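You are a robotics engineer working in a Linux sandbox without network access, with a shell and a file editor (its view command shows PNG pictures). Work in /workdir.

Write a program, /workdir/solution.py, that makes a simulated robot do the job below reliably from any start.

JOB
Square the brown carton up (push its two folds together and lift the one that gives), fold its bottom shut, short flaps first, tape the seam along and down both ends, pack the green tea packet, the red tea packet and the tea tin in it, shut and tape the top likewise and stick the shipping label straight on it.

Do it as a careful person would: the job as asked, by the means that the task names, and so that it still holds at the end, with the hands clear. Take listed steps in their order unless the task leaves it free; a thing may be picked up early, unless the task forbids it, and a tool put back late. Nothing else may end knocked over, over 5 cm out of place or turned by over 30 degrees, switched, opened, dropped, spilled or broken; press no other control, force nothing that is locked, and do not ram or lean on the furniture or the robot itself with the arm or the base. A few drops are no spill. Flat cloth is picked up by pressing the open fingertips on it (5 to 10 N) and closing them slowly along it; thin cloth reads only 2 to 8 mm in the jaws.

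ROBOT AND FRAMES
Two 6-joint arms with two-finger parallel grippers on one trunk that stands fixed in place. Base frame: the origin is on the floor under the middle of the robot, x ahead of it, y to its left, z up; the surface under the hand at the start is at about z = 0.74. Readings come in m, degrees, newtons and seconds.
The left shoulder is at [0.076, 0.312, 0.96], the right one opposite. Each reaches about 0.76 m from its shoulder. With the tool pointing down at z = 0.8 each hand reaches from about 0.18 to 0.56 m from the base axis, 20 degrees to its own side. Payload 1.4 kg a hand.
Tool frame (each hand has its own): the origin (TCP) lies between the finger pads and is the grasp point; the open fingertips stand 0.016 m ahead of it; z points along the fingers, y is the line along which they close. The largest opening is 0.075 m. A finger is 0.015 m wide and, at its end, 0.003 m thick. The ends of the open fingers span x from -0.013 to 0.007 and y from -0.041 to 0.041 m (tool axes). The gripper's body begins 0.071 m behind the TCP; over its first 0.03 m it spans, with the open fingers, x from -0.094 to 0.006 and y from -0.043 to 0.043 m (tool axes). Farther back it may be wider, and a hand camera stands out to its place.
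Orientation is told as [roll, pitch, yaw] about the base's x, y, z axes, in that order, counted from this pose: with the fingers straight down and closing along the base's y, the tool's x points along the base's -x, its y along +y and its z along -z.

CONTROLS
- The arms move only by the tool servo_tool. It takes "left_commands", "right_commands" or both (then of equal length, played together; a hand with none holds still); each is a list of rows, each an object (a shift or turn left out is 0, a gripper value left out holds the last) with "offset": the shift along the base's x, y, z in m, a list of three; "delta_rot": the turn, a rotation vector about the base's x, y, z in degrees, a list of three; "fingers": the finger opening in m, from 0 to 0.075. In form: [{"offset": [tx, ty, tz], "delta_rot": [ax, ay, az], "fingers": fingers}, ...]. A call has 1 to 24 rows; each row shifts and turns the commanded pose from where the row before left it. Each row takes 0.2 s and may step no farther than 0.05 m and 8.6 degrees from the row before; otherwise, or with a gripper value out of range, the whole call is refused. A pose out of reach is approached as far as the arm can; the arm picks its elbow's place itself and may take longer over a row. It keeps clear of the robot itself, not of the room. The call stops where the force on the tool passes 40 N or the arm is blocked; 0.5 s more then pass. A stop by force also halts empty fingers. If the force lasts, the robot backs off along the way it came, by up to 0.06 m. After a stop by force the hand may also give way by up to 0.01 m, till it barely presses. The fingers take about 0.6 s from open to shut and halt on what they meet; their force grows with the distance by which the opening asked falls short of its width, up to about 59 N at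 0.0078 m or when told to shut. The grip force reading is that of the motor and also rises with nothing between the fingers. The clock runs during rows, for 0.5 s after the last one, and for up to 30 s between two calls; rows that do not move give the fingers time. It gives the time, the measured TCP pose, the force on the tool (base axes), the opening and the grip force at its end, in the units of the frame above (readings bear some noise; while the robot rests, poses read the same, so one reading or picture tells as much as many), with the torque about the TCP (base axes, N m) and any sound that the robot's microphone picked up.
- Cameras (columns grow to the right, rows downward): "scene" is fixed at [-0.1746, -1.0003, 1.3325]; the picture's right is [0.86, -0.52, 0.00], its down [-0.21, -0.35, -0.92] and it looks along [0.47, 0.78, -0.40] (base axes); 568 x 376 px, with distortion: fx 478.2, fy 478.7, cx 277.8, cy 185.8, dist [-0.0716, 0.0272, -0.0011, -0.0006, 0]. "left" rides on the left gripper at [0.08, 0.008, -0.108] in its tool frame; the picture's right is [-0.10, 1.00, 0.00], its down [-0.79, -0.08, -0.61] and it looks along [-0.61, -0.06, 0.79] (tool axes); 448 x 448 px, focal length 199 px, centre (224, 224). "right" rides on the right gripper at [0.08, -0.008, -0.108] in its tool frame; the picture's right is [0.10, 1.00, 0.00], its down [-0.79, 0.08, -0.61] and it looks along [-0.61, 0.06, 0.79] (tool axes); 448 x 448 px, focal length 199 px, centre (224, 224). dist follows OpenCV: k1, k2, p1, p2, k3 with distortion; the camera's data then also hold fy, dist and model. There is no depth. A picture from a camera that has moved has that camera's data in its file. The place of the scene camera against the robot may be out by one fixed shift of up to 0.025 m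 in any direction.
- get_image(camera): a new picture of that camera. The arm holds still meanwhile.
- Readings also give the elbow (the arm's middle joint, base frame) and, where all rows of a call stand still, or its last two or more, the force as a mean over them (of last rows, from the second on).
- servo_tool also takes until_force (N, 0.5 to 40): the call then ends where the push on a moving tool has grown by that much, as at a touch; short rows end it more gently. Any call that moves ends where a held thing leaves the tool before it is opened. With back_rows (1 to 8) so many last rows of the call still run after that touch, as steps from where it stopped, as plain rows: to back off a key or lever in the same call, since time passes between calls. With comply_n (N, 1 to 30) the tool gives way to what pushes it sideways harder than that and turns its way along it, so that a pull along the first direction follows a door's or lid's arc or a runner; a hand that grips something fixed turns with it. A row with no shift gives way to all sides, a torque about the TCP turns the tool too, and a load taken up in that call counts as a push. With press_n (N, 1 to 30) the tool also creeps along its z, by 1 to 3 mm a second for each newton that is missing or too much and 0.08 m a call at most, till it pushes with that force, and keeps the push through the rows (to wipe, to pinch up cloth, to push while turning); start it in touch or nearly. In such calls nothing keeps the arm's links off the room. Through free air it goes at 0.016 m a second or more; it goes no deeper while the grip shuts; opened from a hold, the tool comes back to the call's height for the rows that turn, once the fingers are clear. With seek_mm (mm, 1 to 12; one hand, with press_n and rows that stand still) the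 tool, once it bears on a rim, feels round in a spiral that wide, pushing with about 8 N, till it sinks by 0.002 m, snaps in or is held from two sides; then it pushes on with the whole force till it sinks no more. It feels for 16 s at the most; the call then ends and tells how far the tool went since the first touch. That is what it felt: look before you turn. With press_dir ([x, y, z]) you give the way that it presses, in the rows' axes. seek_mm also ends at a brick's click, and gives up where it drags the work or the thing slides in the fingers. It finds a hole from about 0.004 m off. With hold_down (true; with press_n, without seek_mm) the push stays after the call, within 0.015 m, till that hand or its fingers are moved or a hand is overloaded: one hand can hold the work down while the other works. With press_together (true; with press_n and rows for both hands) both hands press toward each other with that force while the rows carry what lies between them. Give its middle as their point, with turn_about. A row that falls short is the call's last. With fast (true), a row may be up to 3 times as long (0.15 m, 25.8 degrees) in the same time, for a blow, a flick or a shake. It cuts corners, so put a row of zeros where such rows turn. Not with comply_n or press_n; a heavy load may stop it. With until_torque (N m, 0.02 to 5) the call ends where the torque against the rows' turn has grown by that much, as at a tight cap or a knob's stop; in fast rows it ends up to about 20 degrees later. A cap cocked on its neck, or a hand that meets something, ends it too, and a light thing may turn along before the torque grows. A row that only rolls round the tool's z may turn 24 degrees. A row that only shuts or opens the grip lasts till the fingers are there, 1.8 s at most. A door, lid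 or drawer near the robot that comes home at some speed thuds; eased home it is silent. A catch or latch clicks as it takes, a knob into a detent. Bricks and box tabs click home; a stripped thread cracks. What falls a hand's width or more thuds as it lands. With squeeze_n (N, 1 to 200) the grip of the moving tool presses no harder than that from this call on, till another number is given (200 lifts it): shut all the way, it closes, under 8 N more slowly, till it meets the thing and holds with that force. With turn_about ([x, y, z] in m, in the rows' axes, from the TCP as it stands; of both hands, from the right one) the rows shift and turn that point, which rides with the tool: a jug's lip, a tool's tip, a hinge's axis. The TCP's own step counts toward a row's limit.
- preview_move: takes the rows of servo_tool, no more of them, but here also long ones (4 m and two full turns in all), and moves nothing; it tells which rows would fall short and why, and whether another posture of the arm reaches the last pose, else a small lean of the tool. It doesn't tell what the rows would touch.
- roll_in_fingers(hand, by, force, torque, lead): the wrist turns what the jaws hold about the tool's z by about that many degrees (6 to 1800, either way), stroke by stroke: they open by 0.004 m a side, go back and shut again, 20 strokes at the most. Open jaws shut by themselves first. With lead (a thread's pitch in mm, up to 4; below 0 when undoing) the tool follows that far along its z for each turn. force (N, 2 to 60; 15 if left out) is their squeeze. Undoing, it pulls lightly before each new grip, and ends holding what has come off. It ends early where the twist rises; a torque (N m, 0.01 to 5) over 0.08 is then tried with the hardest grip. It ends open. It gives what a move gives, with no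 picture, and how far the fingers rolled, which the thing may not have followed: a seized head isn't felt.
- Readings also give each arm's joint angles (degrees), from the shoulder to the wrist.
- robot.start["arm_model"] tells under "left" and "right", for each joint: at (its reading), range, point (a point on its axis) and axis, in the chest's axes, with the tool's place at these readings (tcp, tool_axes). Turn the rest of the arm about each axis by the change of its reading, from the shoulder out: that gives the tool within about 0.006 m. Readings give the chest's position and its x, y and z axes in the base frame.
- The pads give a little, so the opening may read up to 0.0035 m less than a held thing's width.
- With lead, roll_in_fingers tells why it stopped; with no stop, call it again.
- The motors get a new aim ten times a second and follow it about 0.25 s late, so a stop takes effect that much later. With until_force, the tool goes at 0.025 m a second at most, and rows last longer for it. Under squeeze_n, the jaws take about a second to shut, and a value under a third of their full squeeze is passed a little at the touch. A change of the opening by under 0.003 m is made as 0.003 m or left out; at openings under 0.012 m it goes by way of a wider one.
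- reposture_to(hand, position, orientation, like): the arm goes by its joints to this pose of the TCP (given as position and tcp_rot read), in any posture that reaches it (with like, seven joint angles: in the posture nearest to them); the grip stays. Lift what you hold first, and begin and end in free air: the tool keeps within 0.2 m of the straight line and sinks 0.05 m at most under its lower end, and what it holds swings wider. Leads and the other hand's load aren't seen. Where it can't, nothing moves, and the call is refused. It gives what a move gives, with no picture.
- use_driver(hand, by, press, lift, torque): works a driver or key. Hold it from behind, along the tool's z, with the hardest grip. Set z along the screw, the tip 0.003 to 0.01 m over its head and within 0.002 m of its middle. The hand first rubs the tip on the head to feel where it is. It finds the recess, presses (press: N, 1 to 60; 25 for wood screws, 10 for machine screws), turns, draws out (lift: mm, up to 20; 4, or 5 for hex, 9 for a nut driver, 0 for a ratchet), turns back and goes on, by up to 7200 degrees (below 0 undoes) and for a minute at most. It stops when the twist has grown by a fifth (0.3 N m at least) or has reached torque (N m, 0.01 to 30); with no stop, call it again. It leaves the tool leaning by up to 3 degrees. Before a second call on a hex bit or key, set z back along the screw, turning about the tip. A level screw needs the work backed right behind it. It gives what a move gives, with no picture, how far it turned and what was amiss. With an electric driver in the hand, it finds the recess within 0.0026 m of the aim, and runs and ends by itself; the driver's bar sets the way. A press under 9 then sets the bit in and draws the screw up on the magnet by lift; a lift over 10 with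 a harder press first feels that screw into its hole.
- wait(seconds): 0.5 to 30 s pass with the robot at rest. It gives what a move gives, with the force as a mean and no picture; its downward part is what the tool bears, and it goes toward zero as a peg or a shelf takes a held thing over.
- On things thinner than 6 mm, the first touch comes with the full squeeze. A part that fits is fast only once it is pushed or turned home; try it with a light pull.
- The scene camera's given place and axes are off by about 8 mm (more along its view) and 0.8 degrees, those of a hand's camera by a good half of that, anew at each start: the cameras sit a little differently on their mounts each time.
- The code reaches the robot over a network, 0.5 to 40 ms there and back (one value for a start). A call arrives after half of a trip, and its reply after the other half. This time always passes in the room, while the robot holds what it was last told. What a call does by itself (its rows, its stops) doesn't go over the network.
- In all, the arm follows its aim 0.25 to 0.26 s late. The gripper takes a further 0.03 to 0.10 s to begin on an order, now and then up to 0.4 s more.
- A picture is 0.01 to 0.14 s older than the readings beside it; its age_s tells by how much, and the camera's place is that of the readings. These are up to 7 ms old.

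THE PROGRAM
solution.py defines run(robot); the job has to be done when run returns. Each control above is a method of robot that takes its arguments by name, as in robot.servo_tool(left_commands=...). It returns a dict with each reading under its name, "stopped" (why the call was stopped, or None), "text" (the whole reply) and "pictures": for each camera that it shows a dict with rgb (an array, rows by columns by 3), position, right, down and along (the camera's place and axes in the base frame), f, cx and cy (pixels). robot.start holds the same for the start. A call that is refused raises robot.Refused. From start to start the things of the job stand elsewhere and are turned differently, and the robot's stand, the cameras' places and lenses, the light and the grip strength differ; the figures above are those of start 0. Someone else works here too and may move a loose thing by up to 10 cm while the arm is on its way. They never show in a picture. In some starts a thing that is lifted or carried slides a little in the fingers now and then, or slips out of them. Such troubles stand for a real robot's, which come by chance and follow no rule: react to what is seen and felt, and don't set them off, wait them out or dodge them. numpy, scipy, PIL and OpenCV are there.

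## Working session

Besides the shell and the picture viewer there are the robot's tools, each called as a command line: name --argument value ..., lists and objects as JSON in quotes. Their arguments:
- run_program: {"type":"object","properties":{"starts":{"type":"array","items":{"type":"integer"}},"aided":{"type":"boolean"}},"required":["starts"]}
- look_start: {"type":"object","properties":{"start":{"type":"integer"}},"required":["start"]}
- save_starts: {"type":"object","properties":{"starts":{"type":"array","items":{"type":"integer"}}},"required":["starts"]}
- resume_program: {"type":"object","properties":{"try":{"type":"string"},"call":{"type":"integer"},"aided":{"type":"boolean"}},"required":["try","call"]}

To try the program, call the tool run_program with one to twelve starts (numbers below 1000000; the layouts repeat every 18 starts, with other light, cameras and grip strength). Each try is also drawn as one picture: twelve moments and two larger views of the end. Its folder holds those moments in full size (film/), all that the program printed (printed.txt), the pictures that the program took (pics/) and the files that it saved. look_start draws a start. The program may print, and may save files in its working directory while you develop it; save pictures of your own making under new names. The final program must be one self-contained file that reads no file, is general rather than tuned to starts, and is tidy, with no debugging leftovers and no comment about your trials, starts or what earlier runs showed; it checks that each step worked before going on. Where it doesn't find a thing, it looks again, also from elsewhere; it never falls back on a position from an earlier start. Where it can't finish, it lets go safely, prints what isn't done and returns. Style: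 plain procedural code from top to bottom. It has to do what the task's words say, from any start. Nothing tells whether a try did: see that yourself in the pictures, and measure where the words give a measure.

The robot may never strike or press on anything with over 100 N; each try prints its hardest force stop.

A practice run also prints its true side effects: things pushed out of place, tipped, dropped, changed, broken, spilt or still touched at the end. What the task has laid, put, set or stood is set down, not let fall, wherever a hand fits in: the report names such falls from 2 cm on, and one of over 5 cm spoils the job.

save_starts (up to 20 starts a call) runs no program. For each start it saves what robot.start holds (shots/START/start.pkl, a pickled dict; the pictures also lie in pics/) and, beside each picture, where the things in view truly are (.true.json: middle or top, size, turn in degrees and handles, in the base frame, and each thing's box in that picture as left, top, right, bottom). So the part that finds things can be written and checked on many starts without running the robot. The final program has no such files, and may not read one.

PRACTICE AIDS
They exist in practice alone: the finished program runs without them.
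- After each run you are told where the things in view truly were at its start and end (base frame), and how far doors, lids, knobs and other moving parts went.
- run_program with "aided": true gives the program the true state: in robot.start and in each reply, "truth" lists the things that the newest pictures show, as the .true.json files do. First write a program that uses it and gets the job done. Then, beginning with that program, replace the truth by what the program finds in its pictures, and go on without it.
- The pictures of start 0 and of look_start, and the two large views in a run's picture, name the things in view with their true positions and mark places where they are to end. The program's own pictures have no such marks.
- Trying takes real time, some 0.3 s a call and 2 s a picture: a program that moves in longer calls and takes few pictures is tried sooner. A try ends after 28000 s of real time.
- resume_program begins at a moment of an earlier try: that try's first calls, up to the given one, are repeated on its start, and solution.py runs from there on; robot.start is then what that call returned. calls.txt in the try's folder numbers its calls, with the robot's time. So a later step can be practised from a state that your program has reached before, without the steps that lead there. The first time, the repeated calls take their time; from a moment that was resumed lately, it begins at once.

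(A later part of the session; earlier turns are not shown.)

```bash
cd /workdir && cat dev/spy.py dev/lg.sh; ls runs/058_start1 | head -40
```

```text
"""dev wrapper: logs calls and truth"""
import sys,pickle,time,json,glob,os,traceback,numpy as np; sys.path.insert(0,'/workdir/dev')
import main as M
from main import *
np.set_printoptions(precision=4,suppress=True,linewidth=220)
def body_points(th):
    t=np.radians(th); d=0.15*np.array([-np.cos(t),np.sin(t),0]); A=np.array([.105,0,0]); B=-A; U=np.array([0,0,1.])
    mids=dict(front=0*A,right=B+d/2,back=d,left=A+d/2); out={}
    nrm=dict(front=-Y,back=Y,right=np.array([-np.sin(t),-np.cos(t),0]),left=np.array([np.sin(t),np.cos(t),0]))
    for k,m in mids.items():
        out[(k+' wall' if k!='front' else 'brown carton','centre')]=m+0.0017*nrm[k]
        hz=0.0505 if k in('front','back') else 0.047
        out[(k+' top flap','pivot')]=m+0.0017*nrm[k]+hz*U; out[(k+' bottom flap','pivot')]=m+0.0017*nrm[k]-hz*U
    out[('right wall','pivot')]=B; out[('back wall','pivot')]=B+d; out[('left wall','pivot')]=A+d
    return out
def true_carton(T):
    try:
        th=T['left wall']['now'] if 'left wall' in T else T['right wall']['now'] if 'right wall' in T else 180-T['back wall']['now']
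        B=body_points(th); ks=[k for k in B if k[0] in T]
        P=np.array([B[k] for k in ks]); Q=np.array([T[k[0]][k[1]] for k in ks])
        R=Rotation.align_vectors(Q-Q.mean(0),P-P.mean(0))[0].as_matrix(); o=Q.mean(0)-R@P.mean(0)
        c=o+R@(B[('back wall','centre')]-[0,0.0017,0])/2
        fl=[T.get(f'{w} {e} flap',{}).get('now',np.nan) for e in ('bottom','top') for w in ('front','back','left','right')]
        return np.r_[c,Rotation.from_matrix(R).as_euler('xyz',degrees=True),th,fl]
    except Exception as e: return None
def fmt(s):
    if s is None: return '?'
    o='(%.0f %.0f %.0f) r%.0f p%.0f y%.1f'%(*(np.array(s[:3])*1000),s[3]%360 if s[3]%360<350 else s[3]%360-360,s[4],s[5])
    if len(s)>6: o+=' w%.1f ['%s[6]+' '.join('%.0f'%x for x in s[7:11])+'|'+' '.join('%.0f'%x for x in s[11:])+']'
    return o
NAMES={'tape gun':'red tape gun','label':'shipping label','feeder':'shipping label'}
class Spy:
    def __init__(s,robot):
        s.r=robot; s.start=robot.start; s.Refused=robot.Refused; s.truth={}; s.packets=[]; s.all={}; s.n=0; s.t=robot.start.get('t',0)
        s.f=open('notes.txt','w',buffering=1); s.g=open('log.txt','w',buffering=1); s.take(robot.start)
    def take(s,r):
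        if r.get('truth'):
            s.truth={t['name'].replace('brown carton ',''):t for t in r['truth']}; s.all.update(s.truth); s.packets=[t for t in r['truth'] if t['name']=='tea packet']
        if 't' in r: s.t=r['t']
        return r
    def note(s,*a): print(f'[{s.n} {s.t:.0f}s]',*a,file=s.f); print(f'[{s.n} {s.t:.0f}s] ##',*a,file=s.g)
    def true(s,name):
        if name=='carton': return fmt(true_carton(s.truth))
        t=s.truth.get(NAMES.get(name,name))
        if 'packet' in name and s.packets: t=min(s.packets,key=lambda t:np.linalg.norm(np.array(t['centre'])-S.things[name][:3]))
        if not t: return '?'
        return '(%.0f %.0f %.0f) y%s t%s'%(*(np.array(t['centre'])*1000),t.get('yaw'),t.get('tilt'))+(' h%s'%(np.array(t['handles'][0])*1000).round() if t.get('handles') else '')
    def __getattr__(s,k):
        def call(**kw):
            r=s.take(getattr(s.r,k)(**kw)); s.n+=1
            if r.get('stopped') and 'until_force' not in kw: s.note('  STOP',r['stopped'][:110])
            if r.get('heard'): s.note('  HEARD',str(r['heard'])[:80])
            try:
                if k!='get_image':
                    old=S.reply; S.reply=r; fr=[f.name for f in traceback.extract_stack() if f.filename.endswith('main.py')]
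                    o=[]
                    for h in SIDES:
                        if h+'_commands' in kw:
                            p,R=where(h); o.append('%s e=%s/%.0f F=%s g%.0f'%(h[0],((p-S.aim[h].point)*1000).round().astype(int),np.linalg.norm(turn_between(R,S.aim[h].axes)),np.round(r[h+'_contact_force']).astype(int),r[h+'_finger_gap']*1000))
                    S.reply=old
                    print(f'[{s.n} {s.t:.0f}s]','/'.join(x for x in fr if x not in ('do','play','send','run'))[-34:],*o,s.true('carton'),*[s.true(n) for n in S.carried.values()],file=s.g)
                else: print(f'[{s.n}] pic',kw['camera'],file=s.g)
            except Exception as e: print('log?',repr(e),file=s.g)
            return r
        return call
    def save(s,k):
        D={a:b for a,b in vars(S).items() if a not in('robot','reply')}
        pickle.dump(dict(S=D,k=k,n=s.n,all=s.all,p=np.r_[S.reply['left_position'],S.reply['right_position']]),open(f'state_{s.t:.1f}_{s.n}_{k}.pkl','wb'))
def wrap_fn(name,after):
    f=getattr(M,name)
    def g(*a,**k):
        t=time.process_time(); r=f(*a,**k); after(r,time.process_time()-t,*a,**k); return r
    setattr(M,name,g)
def slim(v): return SimpleNamespace(**{k:x for k,x in vars(v).items() if k not in('shade','maps','free','lens')},lens={k:x for k,x in v.lens.items() if k!='rgb'})
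def instrument(spy):
    f=M.measure
    def keep(views,*a,**k):
        pickle.dump(dict(S={a:b for a,b in vars(S).items() if a not in('robot','reply')},views=[slim(v) for v in views],a=a,k=k,truth=spy.truth),open(f'look_{spy.n}.pkl','wb'))
        return f(views,*a,**k)
    M.measure=keep
    wrap_fn('measure',lambda r,dt,views,name,*a,**k: spy.note('  look',name,r,'%.2f'%S.found if hasattr(S,'found') else '',fmt(S.things[name]),'TRUE',spy.true(name),'cpu%.0f'%dt))
    wrap_fn('adapt',lambda r,dt,*a,**k: spy.note('  adapt %.1f'%r[0],'cpu%.0f'%dt) if r[0]>6 and 'turn_hands' in [f.name for f in traceback.extract_stack()] else None)
    wrap_fn('measure_grip',lambda r,dt,views,hand: spy.note('  grip',S.carried[hand],(S.tool[hand][0]*1000).round(),fmt(S.things[S.carried[hand]]),'TRUE',spy.true(S.carried[hand])))
    wrap_fn('fit',lambda r,dt,views,doubts,*a,**k: setattr(S,'found',min(r[0][n] for n in doubts if doubts[n][0]>0.005)) if any(d[0]>0.005 for d in doubts.values()) else None)
def go(robot,first=None,last=99):
    spy=Spy(robot); k0=0
    if spy.t>0:
        p=np.r_[robot.start['left_position'],robot.start['right_position']]; best=(9,None,None)
        for f in sorted(glob.glob('/workdir/runs/*/state_*.pkl')):
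            if abs(float(os.path.basename(f).split('_')[1])-spy.t)<3:
                D=pickle.load(open(f,'rb')); e=np.abs(D['p']-p).max()
                if e<=best[0]: best=(e,f,D)
        assert best[0]<0.004,best[:2]
        D=best[2]; vars(S).update(D['S']); S.robot,S.reply=spy,robot.start; k0=D['k']; spy.n=D['n']; spy.all={**D['all'],**spy.all}; spy.note('resumed',best[1])
    else: begin(spy)
    instrument(spy)
    M.print=lambda *a:(spy.note('PRINT',*a),print(*a))
    for k,(name,step) in enumerate(STEPS):
        if k<(k0 if first is None else first) or k>last: continue
        spy.note('=== step',k,name)
        try: ok=do(name,step)
        except Exception: spy.note(traceback.format_exc()); raise
        if not ok: spy.note('FAILED'); break
        S.reply=spy.wait(seconds=0.5); spy.save(k+1)
    spy.get_image(camera='scene'); spy.note('end',spy.true('carton'))
#!/bin/sh
# lg.sh run pattern [n] [keep flaps]: log lines from the first match of pattern on
grep -v " pic \|/wait\|settle\|follow" /workdir/runs/$1/log.txt | awk "/$2/{f=1} f" | sed 's/ p-\?0 / /g; s/^\(\[[0-9]*\) [0-9]*s\] [a-z_/]*\/\([a-z_]*\)\/move /\1] \2 /; s/^\(\[[0-9]*\) [0-9]*s\]/\1]/; s/  */ /g; s/\[ /[/g; s/ g0 / /g; s/(the readings.*//; s/; the commanded.*//' | if [ -z "$4" ]; then sed 's/\[[-0-9nan ]*|[-0-9nan ]*\]//g'; else cat; fi | cut -c1-170 | head -${3:-20}
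calls.txt
film
film.png
log.txt
look_205.pkl
look_244.pkl
look_249.pkl
look_255.pkl
look_268.pkl
look_272.pkl
look_275.pkl
look_280.pkl
look_297.pkl
look_303.pkl
look_318.pkl
look_369.pkl
look_373.pkl
look_378.pkl
look_390.pkl
look_395.pkl
look_398.pkl
look_402.pkl
look_407.pkl
look_414.pkl
look_427.pkl
look_433.pkl
look_446.pkl
look_450.pkl
look_456.pkl
look_469.pkl
look_474.pkl
look_478.pkl
look_482.pkl
look_485.pkl
look_491.pkl
look_507.pkl
look_526.pkl
look_529.pkl
look_534.pkl
look_538.pkl
```

```bash
cd /workdir && awk '/=== step 15/{f=1} f' runs/058_start1/log.txt | grep -v " pic " | sed 's/\[[-0-9nan ]*|[-0-9nan ]*\]//g; s/  */ /g; s/\[ /[/g' | awk '/rip/{f=1} f' | cut -c1-200 | head -60; sed -n '835,850p' runs/058_start1/calls.txt | cut -c1-400
```

```text
[797 1163s] tape_seam/fetch_gun/take/hold/grip r e=[1 -1 -1]/0 F=[0 0 4] g22 (422 -194 792) r-0 p0 y123.1 w87.5 
[798 1165s] tape_seam/fetch_gun/take/hold/grip r e=[1 -1 -1]/0 F=[0 0 4] g22 (422 -194 792) r-0 p0 y123.1 w87.5 
[799 1167s] tape_seam/fetch_gun/move r e=[-5 -2 -21]/2 F=[1 0 -7] g22 (422 -194 792) r-0 p0 y123.1 w87.5 (422 -600 861) y10.0 t3 h[333. -633. 865.]
[800 1171s] tape_seam/approach/travel/follow l e=[-3 1 2]/1 F=[-4 3 0] g75 (422 -194 792) r-0 p0 y123.1 w87.5 (422 -599 861) y10.0 t3 h[333. -632. 866.]
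[801 1177s] tape_seam/approach/travel/follow r e=[-20 7 -38]/119 F=[3 -4 -4] g22 (422 -194 792) r-0 p0 y123.1 w87.5 (447 -484 919) y81.0 t55 h[449. -555. 982.]
[802 1182s] tape_seam/approach/travel/follow r e=[-30 8 -19]/8 F=[5 0 -2] g22 (422 -194 792) r-0 p0 y123.1 w87.5 (499 -352 1038) y-66.0 t87 h[475. -305. 1118.]
[803 1184s] tape_seam/approach/travel/follow r e=[-29 6 -23]/6 F=[1 0 -6] g22 (422 -194 792) r-0 p0 y123.1 w87.5 (498 -346 1033) y-64.0 t86 h[472. -296. 1110.]
[804 1184s] tape_seam/approach/look/wait (422 -194 792) r-0 p0 y123.1 w87.5 (498 -346 1034) y-64.0 t86 h[472. -296. 1110.]
[807 1184s] ## look carton True 0.58 (423 -197 792) r0 p0 y122.1 w87.0 TRUE (423 -194 792) r0 p-0 y123.1 w87.5 cpu1
[807 1184s] ## grip tape gun [186. 33. 67.] (498 -369 883) r79 p63 y-67.6 TRUE (498 -346 1034) y-64.0 t86 h[472. -296. 1110.]
[808 1186s] tape_seam/move l e=[-6 6 -2]/2 F=[1 0 2] g75 (423 -194 792) r0 p-0 y123.1 w87.5 (498 -346 1034) y-64.0 t86 h[472. -296. 1111.]
[809 1187s] tape_seam/settle/move l e=[0 -2 1]/1 F=[-4 3 1] g75 (423 -194 792) r0 p-0 y123.1 w87.5 (498 -346 1034) y-64.0 t86 h[472. -296. 1111.]
[810 1188s] tape_seam/settle/move l e=[3 -2 2]/1 F=[-2 2 1] g75 (423 -194 792) r0 p-0 y123.1 w87.5 (498 -346 1034) y-64.0 t86 h[472. -296. 1111.]
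[811 1189s] tape_seam/settle/move l e=[1 1 0]/0 F=[-3 5 0] g75 (423 -194 792) r0 p-0 y123.1 w87.5 (498 -346 1034) y-64.0 t87 h[472. -296. 1111.]
[812 1190s] tape_seam/move l e=[1 0 0]/1 F=[-2 3 5] g75 (423 -194 792) r0 p-0 y123.1 w87.5 (498 -346 1034) y-64.0 t87 h[472. -296. 1111.]
[813 1191s] tape_seam/move l e=[5 -6 4]/2 F=[0 0 10] g75 (423 -194 792) r0 p-0 y123.1 w87.5 (498 -346 1034) y-64.0 t87 h[472. -296. 1111.]
[814 1192s] tape_seam/move l e=[3 -2 1]/1 F=[1 0 11] g75 (423 -194 792) r0 p-0 y123.1 w87.5 (498 -346 1035) y-64.0 t87 h[472. -296. 1111.]
[815 1194s] tape_seam/move r e=[-27 4 -11]/5 F=[3 -1 -3] g22 (423 -194 792) r0 p-0 y123.1 w87.5 (508 -356 925) y-130.0 t88 h[501. -339. 1018.]
[816 1195s] tape_seam/settle/move r e=[-6 1 -4]/1 F=[4 -2 -5] g22 (423 -194 792) r0 p-0 y123.1 w87.5 (520 -358 935) y-44.0 t91 h[507. -340. 1027.]
[817 1196s] tape_seam/settle/move r e=[0 1 0]/0 F=[5 -2 -4] g22 (423 -194 792) r0 p-0 y123.1 w87.5 (523 -357 938) y-35.0 t92 h[508. -338. 1030.]
[818 1197s] tape_seam/roll_tape/move r e=[2 3 1]/1 F=[6 -3 -4] g22 (423 -194 792) r0 p-0 y123.1 w87.5 (508 -331 941) y-28.0 t92 h[492. -313. 1033.]
[819 1198s] ## HEARD rip
[819 1198s] tape_seam/roll_tape/move r e=[1 6 0]/1 F=[4 -2 -6] g22 (423 -194 792) r0 p-0 y123.1 w87.5 (507 -330 941) y-29.0 t92 h[491. -311. 1032.]
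[820 1200s] tape_seam/roll_tape/move r e=[-12 19 -1]/3 F=[3 -4 -7] g22 (411 -183 792) r0 p-0 y120.8 w87.5 (501 -324 956) y-13.0 t92 h[488. -309. 1049.]
[821 1201s] ## HEARD rip
[821 1201s] tape_seam/roll_tape/move r e=[-10 18 2]/0 F=[2 -3 -7] g22 (411 -183 792) r0 p-0 y120.8 w87.5 (498 -317 981) y-36.0 t92 h[483. -298. 1073.]
[822 1202s] tape_seam/roll_tape/move r e=[-13 18 1]/1 F=[4 -2 -4] g22 (411 -183 792) r0 p-0 y120.8 w87.5 (491 -309 996) y-44.0 t92 h[474. -287. 1087.]
[823 1202s] tape_seam/roll_tape/move r e=[-2 -1 0]/4 F=[-4 1 -6] g22 (411 -183 792) r0 p-0 y120.8 w87.5 (498 -320 1006) y-48.0 t91 h[480. -296. 1097.]
[824 1204s] tape_seam/roll_tape/move r e=[-11 -1 -9]/2 F=[5 -1 -3] g22 (411 -183 792) r0 p-0 y120.8 w87.5 (488 -312 997) y-60.0 t90 h[472. -287. 1087.]
[825 1205s] ## HEARD rip
[825 1205s] tape_seam/roll_tape/move r e=[1 -18 -11]/3 F=[5 -2 -1] g22 (411 -183 792) r0 p-0 y120.8 w87.5 (473 -288 999) y-59.0 t90 h[451. -251. 1084.]
[826 1206s] ## HEARD rip
[826 1206s] tape_seam/roll_tape/move r e=[3 11 -4]/2 F=[3 -1 3] g22 (411 -183 792) r0 p-0 y120.8 w87.5 (457 -244 1006) y-44.0 t93 h[431. -213. 1093.]
[827 1208s] ## HEARD rip
[827 1208s] tape_seam/roll_tape/move r e=[-3 5 -5]/1 F=[3 0 4] g22 (411 -183 792) r0 p-0 y120.8 w87.5 (437 -222 1006) y-49.0 t92 h[413. -191. 1092.]
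[828 1210s] tape_seam/move l e=[-7 5 0]/2 F=[3 -4 1] g0 (411 -182 792) r0 p-0 y120.6 w87.5 (437 -223 1006) y-49.0 t92 h[413. -191. 1093.]
[829 1213s] tape_seam/travel/follow l e=[-1 2 1]/0 F=[-8 4 -1] g0 (411 -182 792) r0 p-0 y120.6 w87.5 (437 -223 1006) y-49.0 t92 h[413. -191. 1093.]
[830 1214s] tape_seam/move l e=[-4 3 4]/1 F=[0 1 2] g0 (411 -182 792) r0 p-0 y120.6 w87.5 (437 -223 1006) y-49.0 t92 h[413. -191. 1093.]
[831 1215s] tape_seam/settle/move l e=[2 -2 2]/1 F=[1 0 0] g0 (411 -182 792) r0 p-0 y120.6 w87.5 (437 -223 1006) y-49.0 t92 h[413. -191. 1093.]
[832 1216s] tape_seam/settle/move l e=[-1 2 -5]/0 F=[6 -4 -1] g0 (411 -182 792) r0 p-0 y120.6 w87.5 (437 -223 1006) y-49.0 t92 h[413. -191. 1093.]
[833 1216s] tape_seam/settle/move l e=[-1 2 -3]/1 F=[1 0 -2] g0 (411 -182 792) r0 p-0 y120.6 w87.5 (437 -223 1006) y-49.0 t92 h[413. -191. 1093.]
[834 1218s] tape_seam/move l e=[0 5 -2]/1 F=[1 4 17] g0 (411 -182 792) r0 p-0 y120.6 w87.5 (437 -222 1006) y-49.0 t92 h[412. -191. 1093.]
[835 1219s] ## HEARD rip
[835 1219s] tape_seam/roll_tape/move r e=[-4 16 -5]/3 F=[1 0 4] g22 (411 -182 792) r0 p-0 y120.6 w87.5 (407 -166 1007) y-50.0 t92 h[375. -125. 1086.]
[836 1221s] ## HEARD rip
[836 1221s] tape_seam/roll_tape/move r e=[-2 5 -6]/1 F=[-1 0 6] g22 (411 -182 792) r0 p-0 y120.6 w87.5 (377 -124 1001) y-54.0 t91 h[338. -69. 1068.]
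[837 1222s] ## HEARD rip
[837 1222s] tape_seam/roll_tape/move r e=[-2 0 -6]/1 F=[0 -2 1] g22 (411 -182 792) r0 p-0 y120.6 w87.5 (349 -83 992) y-55.0 t91 h[305. -18. 1046.]
[838 1224s] ## HEARD rip
[838 1224s] tape_seam/roll_tape/move r e=[0 -1 -6]/0 F=[0 -4 2] g22 (411 -182 792) r0 p-0 y120.6 w87.5 (331 -52 984) y-56.0 t91 h[284. 17. 1030.]
[839 1225s] tape_seam/roll_tape/move r e=[-1 2 -4]/0 F=[0 -4 0] g22 (411 -182 792) r0 p-0 y120.6 w87.5 (321 -33 981) y-55.0 t91 h[272. 38. 1022.]
[840 1226s] tape_seam/roll_tape/move r e=[2 -5 0]/1 F=[0 -4 -2] g22 (411 -182 792) r0 p-0 y120.6 w87.5 (315 -24 976) y-56.0 t91 h[265. 48. 1012.]
[841 1227s] tape_seam/roll_tape/move r e=[2 -16 11]/3 F=[0 0 1] g22 (411 -182 792) r0 p-0 y120.6 w87.5 (314 -28 972) y-57.0 t90 h[265. 46. 1006.]
[842 1228s] ## HEARD rip
[842 1228s] tape_seam/roll_tape/move r e=[8 -43 23]/7 F=[-1 -4 -1] g22 (411 -183 792) r0 p-0 y120.6 w87.5 (319 -47 966) y-58.0 t89 h[271. 31. 994.]
[843 1229s] ## HEARD rip
[843 1229s] tape_seam/roll_tape/move r e=[16 -79 35]/12 F=[-2 1 6] g22 (411 -183 792) r0 p-0 y120.6 w87.5 (328 -74 958) y-61.0 t86 h[282. 7. 978.]
[844 1230s] tape_seam/roll_tape/move r e=[21 -86 44]/11 F=[-2 0 9] g22 (411 -183 792) r0 p0 y120.6 w87.5 (336 -83 957) y-62.0 t88 h[292. -1. 977.]
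[845 1231s] tape_seam/roll_tape/move r e=[23 -92 54]/13 F=[0 2 12] g22 (411 -183 792) r0 p0 y120.6 w87.5 (336 -85 952) y-62.0 t88 h[292. -2. 968.]
[846 1232s] tape_seam/roll_tape/move r e=[28 -97 52]/13 F=[-1 3 11] g22 (411 -183 792) r0 p0 y120.7 w87.5 (345 -106 966) y-62.0 t90 h[302. -26. 993.]
835 1219.2 s servo_tool
836 1220.8 s servo_tool
837 1222.3 s servo_tool
838 1223.6 s servo_tool
839 1224.6 s servo_tool
840 1225.6 s servo_tool
841 1226.6 s servo_tool
842 1227.8 s servo_tool
843 1228.8 s servo_tool
844 1229.7 s servo_tool
845 1230.7 s servo_tool
846 1231.9 s servo_tool
847 1233.1 s servo_tool
848 1234.2 s servo_tool
849 1236.8 s servo_tool
850 1238.1 s servo_tool
```

```bash
cd /workdir && ls; ls dev; sh dev/lg.sh 058_start1 "=== step 6" 200 k | awk '/tape_seam e=|tape_seam l/{f=1} f' | sed 's/ h\[.*//' | head -50
```

```text
dev
pics
runs
shots
solution.py
src
start0
__pycache__
all.sh
build.sh
col.py
dry.py
fake.py
job.py
kin.py
layouts_old.pkl
lg.sh
lib.py
main.py
mont.py
nt.sh
ortho.py
s1.py
s2.py
s3.py
s4.py
s5.py
s6.py
see.py
spy.py
vis.py
wrapper.py
```

```bash
cd /workdir && cat src/5_survey.py src/2_things.py
```

```text
# ---------------------------------------------------------------- the first look round

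def begin(robot):
    S.robot, S.reply, S.heard, S.mount = robot, robot.start, "", {}
    S.calibration, S.things, S.carried, S.gun_shift = np.zeros(40), {}, {}, np.zeros(6)
    S.far, S.unknown = 0.56, [box((0.17, -2, 0), (2, 2, TABLE + 0.13))]
    S.tool = {hand: (FINGERTIP, EYE) for hand in SIDES}
    S.load = {hand: np.zeros((0, 4)) for hand in SIDES}
    S.opening, S.push = dict.fromkeys(SIDES, OPEN), dict.fromkeys(SIDES, 0 * Z)
    S.sent, S.joints, S.bias, S.trend, S.aim = {}, {}, {}, {}, {}
    for hand in SIDES:
        resume_from_reading(hand)
        make_view(hand, robot.start["pictures"][hand])


# For each hand: the y of the spot to look at, and the joint angles to look from.
TOUR = {"right": [(-0.55, (-35, -15, 95, 65, 90, 0)), (-0.5, (5, 0, 90, 70, 60, 60)), (-0.3, (-20, -10, 100, 60, 110, -50)),
                  (-0.2, (30, 10, 80, 70, 70, 90)), (-0.1, (15, -15, 100, 55, 100, 0)), (-0.1, (40, 15, 85, 65, 80, -80))],
        "left": [(0.1, (0, -10, 95, 65, 70, 0)), (0.0, (-35, 10, 85, 65, 100, 80)), (0.0, (-15, 15, 80, 70, 70, -70)),
                 (-0.15, (-60, 0, 95, 55, 115, -20)), (-0.2, (-45, 25, 70, 60, 90, 40))]}


def tour():
    views = [snap(hand) for hand in SIDES]
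    for hand, stops in TOUR.items():
        park(OTHER[hand])
        for y, near in stops:
            views.append(glance(hand, np.array([0.44, y, TABLE]), 0.42, np.array(near)))
            if len(views) == 3:
                views.append(snap("scene"))
    park("left")
    return views + [snap("scene")]


def doubt_of(name, place, twist):
    """How far off a thing that stands on the table may be."""
    doubt = np.zeros(len(S.things[name]))
    doubt[[0, 1, YAW]] = place, place, twist * (name != "tea tin")
    return doubt


def discover(name, views):
    """Looks for a thing all over the table. Gives how well the pictures bear it out."""
    if name == "carton":
        S.things[name] = np.r_[0.47, -0.2, TABLE + 0.006, 90, 0, 90, 2, np.zeros(8)]
    else:
        S.things[name] = np.array([0.47, -0.2, GUN_HEIGHT if name == "tape gun" else BOARD_TOP, 0, 0, 0])
    search(views, name, np.array([0.3, 0.55]), {"tea tin": 0, "tape gun": 180, "feeder": 180}.get(name, 90))
    return search(views, name, 0.012, 6) / len(views)


def recognise(views):
    """Finds the things in the pictures and calibrates the arms and the cameras by them."""
    S.calibration, S.information, S.things = np.zeros(40), np.diag(CALIBRATION_DOUBT ** -2), {}
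    for view in views:
        place_camera(view)
    for hand in SIDES:
        calibrate_mount(hand, [view for view in views if view.camera == hand])
    unlearned = S.calibration.copy(), S.information.copy()
    for name in ("carton", "feeder") + ITEMS:
        if discover(name, [view for view in views if view.camera == "scene"]) < 0.8:
            del S.things[name]
    for slack in (0.015, 0):
        for view in views:
            align(view, slack)
        S.calibration, S.information = unlearned
        found, _ = fit(views, {name: doubt_of(name, 0.05, 10) for name in S.things}, (6, 5, 4, 3, 3, 2), learn=True)
        if slack:
            for name in ("carton", "feeder", "tape gun") + ITEMS:
                discover(name, views)
            for board, name, offset in (("tea board", "feeder", [-0.07, 0, 0]), ("gun board", "tape gun", [-0.14, 0.048, 0])):
                state = S.things[name]
                S.things[board] = np.r_[(state[:3] + axes_of(state) @ offset)[:2], TABLE, state[3:]]
                search(views, board, 0.045, 12)
    return found


def lay_out():
    """Notes the free stretch of the table between the two boards, and the place to work at."""
    tea, gun = corners(solids_of("tea board")), corners(solids_of("gun board"))
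    S.near, S.far = min(tea[:, 0].min(), gun[:, 0].min()), max(tea[:, 0].max(), gun[:, 0].max()) + 0.015
    S.right_end, S.left_end = gun[:, 1].max(), tea[:, 1].min()
    S.unknown = [box((S.near - 0.02, tea[:, 1].max() + 0.045, 0), (2, 2, TABLE + 0.065))]
    S.spot = np.array([max(min(0.42, S.far - 0.2), S.near + 0.075), S.left_end - 0.145, 0])
    S.packing_spot = np.minimum(S.spot, [1, max(-0.25 + 0.65 * (S.spot[0] - 0.42), S.left_end - 0.24), 0])


def survey():
    found = recognise(tour())
    if min(found.values()) < 0.3:
        S.calibration, S.things = np.zeros(40), {}
        raise Trouble(f"the {min(found, key=found.get)} was not found")
    lay_out()


# ---------------------------------------------------------------- looking again

def best_state(views, name, states, parts):
    """The state at which the pictures bear these parts of a thing out best."""
    others, scores = all_solids([name]) + ROBOT_BODY, []
    for state in states:
        solids = solids_of(name, state)
        blockers = others + [solid for k, solid in enumerate(solids) if k not in parts]
        scores.append(sum(evidence(view, features(view, [solids[k] for k in parts], blockers), state[:3], np.zeros((1, 6)), 3)[0]
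                          for view in views))
    return states[int(np.argmax(scores))].copy()


def locate(views, name):
    """Finds a thing where it was thought to be, or farther off if it fits clearly better there."""
    before = S.things[name].copy()
    search(views, name, 0.13, 45 * (name != "tea tin"))
    far_score, far_state = search(views, name, 0.01, 4 * (name != "tea tin")), S.things[name]
    S.things[name] = before
    if search(views, name, 0.015, 5 * (name != "tea tin")) < far_score - 0.15:
        S.things[name] = far_state


def measure(views, name, guesses, flaps):
    """Fits a thing to the pictures, the carton with some of its flaps. Tells whether it is well seen."""
    doubt, tried = doubt_of(name, 0.01, 3), []
    for guess in guesses:
        S.things[name] = guess.copy()
        tried.append((search(views, name, np.array([0.05, 0.09]), 15), S.things[name]))
    if tried:
        S.things[name] = max(tried, key=lambda pair: pair[0])[1]
    locate(views, name)
    for flap in flaps:
        states = np.repeat([S.things[name]], 30, 0)
        states[:, flap] = np.linspace(-45, 100, 30)
        S.things[name] = best_state(views, name, states, [3 * ((flap - BOTTOM[0]) % 4) + 1 + (flap >= TOP[0])])
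        doubt[flap] = 5
    doubt[2] = 0.002
    if name == "carton":
        doubt[WALLS] = 3
    found, unsure = fit(views, landmarks() | {name: doubt})
    if name == "carton":
        S.things[name] = resting(name, S.things[name])
    return found[name] > 0.3 and unsure[name][:2].max() < 0.002


def landmarks():
    return {name: doubt_of(name, 0.0007, 0.3) for name in S.things if name not in S.carried.values()}


def measure_grip(views, hand):
    """Fits a carried thing to the pictures, and notes how it lies in the fingers."""
    name = S.carried[hand]
    state, (_, tcp, tool) = S.things[name], arm(hand, read_joints(hand))
    shown = [(view, features(view, solids_of(name), all_solids([name]))) for view in views]
    spread = np.array([0.005, 0.002, 0.005, 2, 6, 2]) * np.kron(np.eye(2), tool)

    def score(moves, blur):
        unlikely = (np.linalg.solve(spread, moves.T) ** 2).sum(0)
        return sum(evidence(view, feature, tcp, moves, blur) for view, feature in shown) - 0.01 * unlikely

    slip = anneal(score, np.random.default_rng(0).normal(size=(1500, 6)) @ spread.T, np.array([0.001] * 3 + [0.5] * 3))[0]
    S.things[name] = state_of(tcp + slip[:3] + turn(slip[3:]) @ (state[:3] - tcp), turn(slip[3:]) @ axes_of(state))
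    found, _ = fit(views, landmarks() | {name: np.array([0.004] * 3 + [1.5] * 3)})
    if found[name] > 0.3:
        use(hand, (S.things[name][:3] - tcp) @ tool, tool.T @ axes_of(S.things[name]))
    S.things[name] = state_of(*where(hand))


def look(name, guesses=(), flaps=()):
    """Finds a thing again, if need be from elsewhere. Tells whether it and the hands stayed put."""
    before = S.things[name].copy()
    wait(0.5)
    views = [snap(camera) for camera in ("scene", *SIDES)]
    if measure(views, name, guesses, flaps):
        for hand in S.carried:
            if S.carried[hand] != "label":
                measure_grip(views, hand)
        return np.linalg.norm(S.things[name][:2] - before[:2]) < 0.015 and abs(S.things[name][YAW] - before[YAW]) < 8
    for hand in ("right", "left"):
        if hand not in S.carried:
            S.things[name] = before.copy()
            views.append(glance(hand, corners(solids_of(name)).mean(0), 0.35))
            if measure(views, name, guesses, flaps):
                return False
    S.things[name] = before
    raise Trouble(f"the {name} was not found")


def approach(plan, leeway, name="carton", tools=None):
    """Takes the hands to the first moment of a plan, and plans anew by a last look from there."""
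    for _ in range(4):
        moments = plan()
        turn_hands(moments, leeway, tools, [name] if name in GRIPPED else [])
        travel(moments[0])
        if look(name):
            return plan()
    raise Trouble(f"the {name} does not stay where it is")
# ---------------------------------------------------------------- the things

# A thing's state begins with its place and its roll, pitch and yaw. The carton's goes on with
# the angle between its walls and with the angles of its flaps (0 is open, 90 is shut).
ROLL, YAW, WALLS = 3, 5, 6
BOTTOM, TOP = np.arange(7, 11), np.arange(11, 15)  # two long flaps, then two short ones
LENGTH, WIDTH, LONG_HINGE, SHORT_HINGE, FLAP, CARD = 0.21, 0.15, 0.0505, 0.047, 0.075, 0.0033
BOARD_TOP = TABLE + 0.008
GUN_HEIGHT = BOARD_TOP + 0.029
ITEMS = ("green tea packet", "red tea packet", "tea tin")
GRIPPED = {"green tea packet": 0.051, "red tea packet": 0.051, "tea tin": 0.049, "tape gun": 0.021, "label": 0}  # the fingers' gap


def disc(x, y, low, high, radius, colour):
    return Solid(np.array([x, y, (low + high) / 2]), EYE, (radius, radius, (high - low) / 2), colour, True)


SHAPES = {
    "green tea packet": [box((-0.0475, -0.026, 0), (0.0475, 0.026, 0.04), "green")],
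    "red tea packet": [box((-0.0475, -0.026, 0), (0.0475, 0.026, 0.04), "red")],
    "tea tin": [disc(0, 0, 0, 0.041, 0.025, "yellow")],
    "feeder": [box((-0.023, -0.059, 0), (0.084, 0.059, 0.0735), "black"), box((-0.057, -0.038, 0.0735), (0.057, 0.038, 0.0755), "white")],
    "label": [box((-0.057, -0.038, -0.0005), (0.057, 0.038, 0.0005), "white")],
    "tea board": [box((-0.165, -0.11, 0), (0.165, 0.11, 0.008), "card")],
    "gun board": [box((-0.165, -0.1, 0), (0.165, 0.1, 0.008), "card")],
    "tape gun": [box((-0.29, 0.0255, -0.019), (-0.166, 0.0465, 0.0155), "red"),  # the handle; the roller is the origin
                 disc(-0.1055, 0.0608, -0.022, 0.0245, 0.0536, "tape"),
                 disc(-0.1055, 0.0608, 0.021, 0.0259, 0.0368, "red"),
                 disc(0, 0, -0.024, 0.025, 0.012, None)],
}
ROBOT_BODY = [box((-0.07, -0.4, 0.76), (0.17, 0.4, 0.83)), box((-0.06, -0.03, 0.83), (0, 0.03, 1.5))]


def carton_plates(state):
    """Each wall followed by its bottom and top flap: front, back, left, right."""
    short, outward = swing(-X, Y, state[WALLS]), swing(Y, X, state[WALLS])
    walls = [(-WIDTH / 2 * short, X, -Y, LENGTH, LONG_HINGE), (WIDTH / 2 * short, X, Y, LENGTH, LONG_HINGE),
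             (LENGTH / 2 * X, short, outward, WIDTH, SHORT_HINGE), (-LENGTH / 2 * X, short, -outward, WIDTH, SHORT_HINGE)]
    plates = []
    for (middle, along, out, length, hinge), bottom, top in zip(walls, state[BOTTOM], state[TOP]):
        middle = middle + CARD / 2 * out
        plates.append(Solid(middle, np.array([along, out, Z]).T, (length / 2, CARD / 2, hinge), "card"))
        for up, angle in ((-Z, bottom), (Z, top)):
            reach = swing(up, -out, angle)
            plates.append(Solid(middle + hinge * up + FLAP / 2 * reach, np.array([along, swing(out, up, angle), reach]).T,
                                (length / 2 - 0.003, CARD / 2, FLAP / 2), "card"))
    return plates


def axes_of(state):
    return turn(state[YAW] * Z) @ turn(state[4] * Y) @ turn(state[ROLL] * X)


def state_of(point, axes):
    return np.r_[point, Rotation.from_matrix(axes).as_euler("xyz", degrees=True)]


def solids_of(name, state=None):
    state = S.things[name] if state is None else state
    axes = axes_of(state)
    shape = carton_plates(state) if name == "carton" else SHAPES[name]
    return [s._replace(centre=state[:3] + axes @ s.centre, axes=axes @ s.axes) for s in shape]


def resting(name, state):
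    """The state raised or lowered till the thing stands on the table."""
    state = state.copy()
    state[2] += TABLE - corners(solids_of(name, state))[:, 2].min()
    return state


def all_solids(without=()):
    return [s for name in S.things if name not in without for s in solids_of(name)]


@lru_cache(None)
def rim(half, is_round):
    """Points on the edges of a box or a disc, each with the edge's direction."""
    if is_round:
        angles = np.linspace(0, 360, int(half[0] * 700), endpoint=False)[:, None]
        return np.vstack([np.hstack([half[0] * swing(X, Y, angles) + up * half[2] * Z, swing(Y, -X, angles)]) for up in (-1, 1)])
    rows = []
    for axis in range(3):
        count = int(half[axis] / 0.005)
        for first, second in ((-1, -1), (-1, 1), (1, -1), (1, 1)):
            rows += [np.r_[np.roll([(2 * k + 1) / count - 1, first, second], axis) * half, EYE[axis]] for k in range(count)]
    return np.array(rows)


def outline(solids):
    rims = [rim(s.half, s.round) for s in solids]
    return (np.vstack([s.centre + r[:, :3] @ s.axes.T for s, r in zip(solids, rims)]),
            np.vstack([r[:, 3:] @ s.axes.T for s, r in zip(solids, rims)]))


def hidden(eye, points, solids):
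    """Which points lie behind or in one of the solids."""
    covered = np.zeros(len(points), bool)
    for s in solids:
        start, ray, half = (eye - s.centre) @ s.axes, (points - eye) @ s.axes + 1e-12, np.array(s.half) - 0.0004
        first, second = (-half - start) / ray, (half - start) / ray
        enter, leave = np.minimum(first, second), np.maximum(first, second)
        if s.round:
            square = (ray[:, :2] ** 2).sum(1)
            nearest = -ray[:, :2] @ start[:2] / square
            chord = np.sqrt(np.maximum(nearest ** 2 - (start[:2] @ start[:2] - half[0] ** 2) / square, 0))
            enter[:, 0], leave[:, 0] = nearest - chord, nearest + chord
        covered |= enter.max(1) < np.minimum(leave.min(1), 1)
    return covered
```

```bash
cd /workdir && awk '/=== step 6/{f=1} /=== step 7/{f=0} f' runs/058_start1/log.txt | grep -v " pic " | awk '/grip tape gun/{f=1} f' | sed 's/  */ /g; s/\[ /[/g; s/tape_seam.//; s/ [0-9]*s\]/]/; s/ h\[.*//; s/ p-\?0 / /; s/ r180//' | cut -c1-150 | head -60; ls runs/058_start1/pics | tail -8; ls runs/058_start1/film
```

```text
[318] ## grip tape gun [183. 28. 73.] (513 -367 959) r83 p62 y-63.2 TRUE (508 -342 1110) y-63.0 t87
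[319] move l e=[-2 -1 -4]/1 F=[3 -4 1] g75 (421 -195 866) y123.3 w87.5 [53 53 89 89|0 nan nan -0] (508 -342 1110) y-63.0 t87
[320] settle/move l e=[0 -1 0]/0 F=[2 -3 -1] g75 (421 -195 866) y123.3 w87.5 [53 53 89 89|0 nan nan -0] (508 -342 1110) y-63.0 t87
[321] move l e=[0 -1 3]/1 F=[-1 1 2] g75 (421 -194 866) y123.4 w87.5 [67 67 89 89|0 nan nan -0] (508 -342 1110) y-63.0 t87
[322] move l e=[4 -6 8]/2 F=[1 1 9] g75 (421 -194 866) y123.4 w87.5 [84 84 90 90|0 nan nan -0] (508 -341 1110) y-63.0 t87
[323] move l e=[1 -1 3]/0 F=[2 -2 11] g75 (421 -194 866) y123.4 w87.5 [90 90 90 90|0 nan nan -0] (508 -341 1110) y-63.0 t87
[324] move r e=[-23 5 -11]/5 F=[5 -2 -2] g22 (421 -194 866) y123.4 w87.5 [90 90 90 90|0 nan nan -0] (512 -357 999) y179.0 t87
[325] settle/move r e=[-3 0 -2]/1 F=[3 -1 -3] g22 (421 -194 866) y123.4 w87.5 [90 90 90 90|0 nan nan -0] (523 -358 1010) y-53.0 t90
[326] settle/move r e=[-1 1 -1]/0 F=[0 0 -5] g22 (421 -194 866) y123.4 w87.5 [90 90 90 90|0 nan nan -0] (524 -357 1012) y-34.0 t91
[327] settle/move r e=[0 2 0]/0 F=[4 -2 -3] g22 (421 -194 866) y123.4 w87.5 [90 90 90 90|0 nan nan -0] (524 -357 1013) y-33.0 t91
[328] ## HEARD rip
[328] roll_tape/move r e=[2 0 2]/1 F=[5 -4 -3] g22 (421 -194 866) y123.4 w87.5 [90 90 90 90|0 nan nan -0] (509 -334 1016) y-36.0 t91
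[329] roll_tape/move r e=[1 4 1]/1 F=[4 -5 -2] g22 (421 -194 866) y123.6 w87.4 [90 90 90 90|0 nan nan -0] (509 -333 1016) y-33.0 t91
[330] ## HEARD rip
[330] roll_tape/move r e=[-2 8 4]/1 F=[3 -4 -5] g22 (420 -193 868) p1 y123.7 w87.4 [90 90 90 90|0 nan nan -0] (508 -333 1037) y-29.0 t91
[331] ## HEARD rip
[331] roll_tape/move r e=[-3 6 0]/0 F=[0 -4 -7] g22 (420 -192 868) p1 y123.7 w87.4 [90 90 90 90|0 nan nan -0] (507 -331 1054) y-43.0 t91
[332] roll_tape/move r e=[-2 6 -1]/1 F=[1 -1 -5] g22 (421 -193 867) y123.7 w87.4 [90 90 90 90|0 nan nan -0] (502 -322 1069) y-47.0 t91
[333] roll_tape/move r e=[-2 -8 -2]/3 F=[-4 2 -7] g22 (421 -193 867) y123.7 w87.4 [90 90 90 90|0 nan nan -0] (504 -332 1077) y-62.0 t90
[334] roll_tape/move r e=[-2 -9 -7]/2 F=[4 -3 0] g22 (421 -193 866) y123.6 w87.5 [90 90 90 90|0 nan nan -0] (495 -319 1074) y-61.0 t90
[335] ## HEARD rip
[335] roll_tape/move r e=[0 9 -5]/1 F=[2 -1 5] g22 (421 -193 866) y123.6 w87.5 [90 90 90 90|0 nan nan -0] (473 -271 1080) y-49.0 t92
[336] ## HEARD rip
[336] roll_tape/move r e=[2 -1 -5]/1 F=[3 -1 4] g22 (421 -193 866) y123.6 w87.5 [90 90 90 90|0 nan nan -0] (457 -252 1080) y-53.0 t91
[337] ## HEARD rip
[337] roll_tape/move r e=[0 2 -5]/0 F=[2 -1 2] g22 (421 -193 866) y123.6 w87.5 [90 90 90 90|0 nan nan -0] (440 -226 1080) y-52.0 t91
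[338] move l e=[-3 2 2]/1 F=[-1 0 -3] g0 (421 -192 866) y123.9 w87.5 [90 90 90 90|0 nan nan -0] (440 -225 1080) y-52.0 t91
[339] travel/follow l e=[0 -1 1]/0 F=[-5 3 0] g0 (421 -192 866) y123.9 w87.5 [90 90 90 90|0 nan nan -0] (439 -225 1080) y-52.0 t91
[340] move l e=[-3 1 0]/1 F=[4 -2 1] g0 (421 -192 866) y123.9 w87.5 [90 90 90 90|0 nan nan -0] (439 -225 1080) y-52.0 t91
[341] settle/move l e=[2 -1 1]/1 F=[3 -1 1] g0 (421 -192 866) y123.9 w87.5 [90 90 90 90|0 nan nan -0] (439 -225 1080) y-52.0 t91
[342] settle/move l e=[2 -2 2]/1 F=[-2 0 0] g0 (421 -192 866) y123.9 w87.5 [90 90 90 90|0 nan nan -0] (439 -225 1080) y-52.0 t91
[343] settle/move l e=[0 0 0]/0 F=[-4 2 -2] g0 (421 -192 866) y123.9 w87.5 [90 90 90 90|0 nan nan -0] (439 -225 1080) y-52.0 t91
[344] move l e=[-3 1 -1]/1 F=[1 4 18] g0 (418 -194 866) y123.7 w87.5 [90 90 90 90|3 nan nan -0] (439 -225 1080) y-52.0 t91
[345] ## HEARD rip
[345] roll_tape/move r e=[-5 16 -5]/3 F=[1 1 6] g22 (418 -194 866) y123.7 w87.5 [90 90 90 90|3 nan nan -0] (405 -167 1081) y-51.0 t92
[346] ## HEARD rip
[346] roll_tape/move r e=[2 0 -5]/1 F=[0 0 6] g22 (418 -194 866) y123.8 w87.5 [90 90 90 90|3 nan nan -0] (379 -128 1076) y-55.0 t91
[347] ## HEARD rip
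[347] roll_tape/move r e=[1 -1 -4]/0 F=[0 -1 6] g22 (418 -194 866) y123.8 w87.5 [90 90 90 90|3 nan nan -0] (348 -85 1067) y-55.0 t91
[348] ## HEARD rip
[348] roll_tape/move r e=[0 -1 -3]/0 F=[1 -3 3] g22 (418 -194 866) y123.8 w87.5 [90 90 90 90|3 nan nan -0] (327 -53 1061) y-56.0 t91
[349] roll_tape/move r e=[0 1 -2]/0 F=[0 -3 0] g22 (418 -194 866) y123.8 w87.5 [90 90 90 90|3 nan nan -0] (318 -35 1057) y-56.0 t91
[350] roll_tape/move r e=[-3 11 -8]/2 F=[0 -2 -4] g22 (418 -194 866) y123.8 w87.5 [90 90 90 90|3 nan nan -0] (308 -17 1045) y-55.0 t91
[351] ## HEARD rip
[351] roll_tape/move r e=[1 -2 -5]/0 F=[-1 2 -2] g22 (418 -194 866) y123.9 w87.5 [90 90 90 90|3 nan nan -0] (308 -20 1034) y-55.0 t91
[352] roll_tape/move r e=[4 -5 2]/1 F=[-3 3 -2] g22 (419 -197 866) y124.2 w87.5 [90 90 90 90|2 nan nan -0] (311 -22 1028) y-55.0 t91
[353] ## HEARD rip
[353] roll_tape/move r e=[5 -8 6]/1 F=[-4 3 -2] g22 (422 -199 866) y125.2 w87.5 [90 90 90 90|2 nan nan -0] (312 -25 1018) y-55.0 t91
[354] roll_tape/move r e=[5 -8 -1]/0 F=[-4 4 -3] g22 (422 -199 866) y125.2 w87.5 [90 90 90 90|2 nan nan -0] (313 -27 998) y-55.0 t91
[355] roll_tape/move r e=[5 -8 -1]/0 F=[-3 3 -1] g22 (422 -199 866) y125.2 w87.5 [90 90 90 90|2 nan nan -0] (313 -27 987) y-55.0 t91
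[356] roll_tape/move r e=[4 -8 1]/0 F=[-2 5 -5] g22 (422 -199 866) y125.2 w87.5 [90 90 90 90|2 nan nan -0] (321 -43 999) y-55.0 t91
[357] ## HEARD snap
[357] roll_tape/move r e=[3 -6 0]/0 F=[-3 6 -2] g22 (422 -199 866) y125.2 w87.5 [90 90 90 90|1 nan nan -0] (332 -58 1006) y-55.0 t91
[358] move r e=[0 -3 -5]/1 F=[0 -6 -7] g22 (422 -199 866) y125.2 w87.5 [90 90 90 90|1 nan nan -0] (304 -15 1032) y-57.0 t90
[359] move l e=[2 2 -3]/1 F=[-2 0 -2] g0 (423 -197 866) y125.2 w87.5 [90 90 90 90|0 nan nan -0] (304 -15 1032) y-57.0 t90
[360] withdraw/move l e=[2 0 -4]/1 F=[1 0 -2] g0 (423 -197 866) y125.3 w87.5 [90 90 90 90|nan nan nan nan] (304 -15 1032) y-57.0 t90
[361] park/follow l e=[1 -2 1]/0 F=[1 -1 2] g0 (423 -197 866) y125.2 w87.5 [90 90 90 90|nan nan nan nan] (304 -15 1033) y-57.0 t90
[362] move r e=[0 2 -5]/2 F=[1 -5 -8] g22 (423 -197 866) y125.2 w87.5 [90 90 90 90|nan nan nan nan] (299 -2 1118) y-56.0 t90
[363] (423 -197 866) y125.2 w87.5 [90 90 90 90|nan nan nan nan] (298 -3 1118) y-57.0 t90
989_left.json
989_left.png
990_right.json
990_right.png
993_left.json
993_left.png
994_scene.json
994_scene.png
00_407s.png
01_508s.png
02_659s.png
03_760s.png
04_864s.png
05_975s.png
06_1064s.png
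07_1140s.png
08_1252s.png
09_1293s.png
10_1314s.png
11_1328s.png
```

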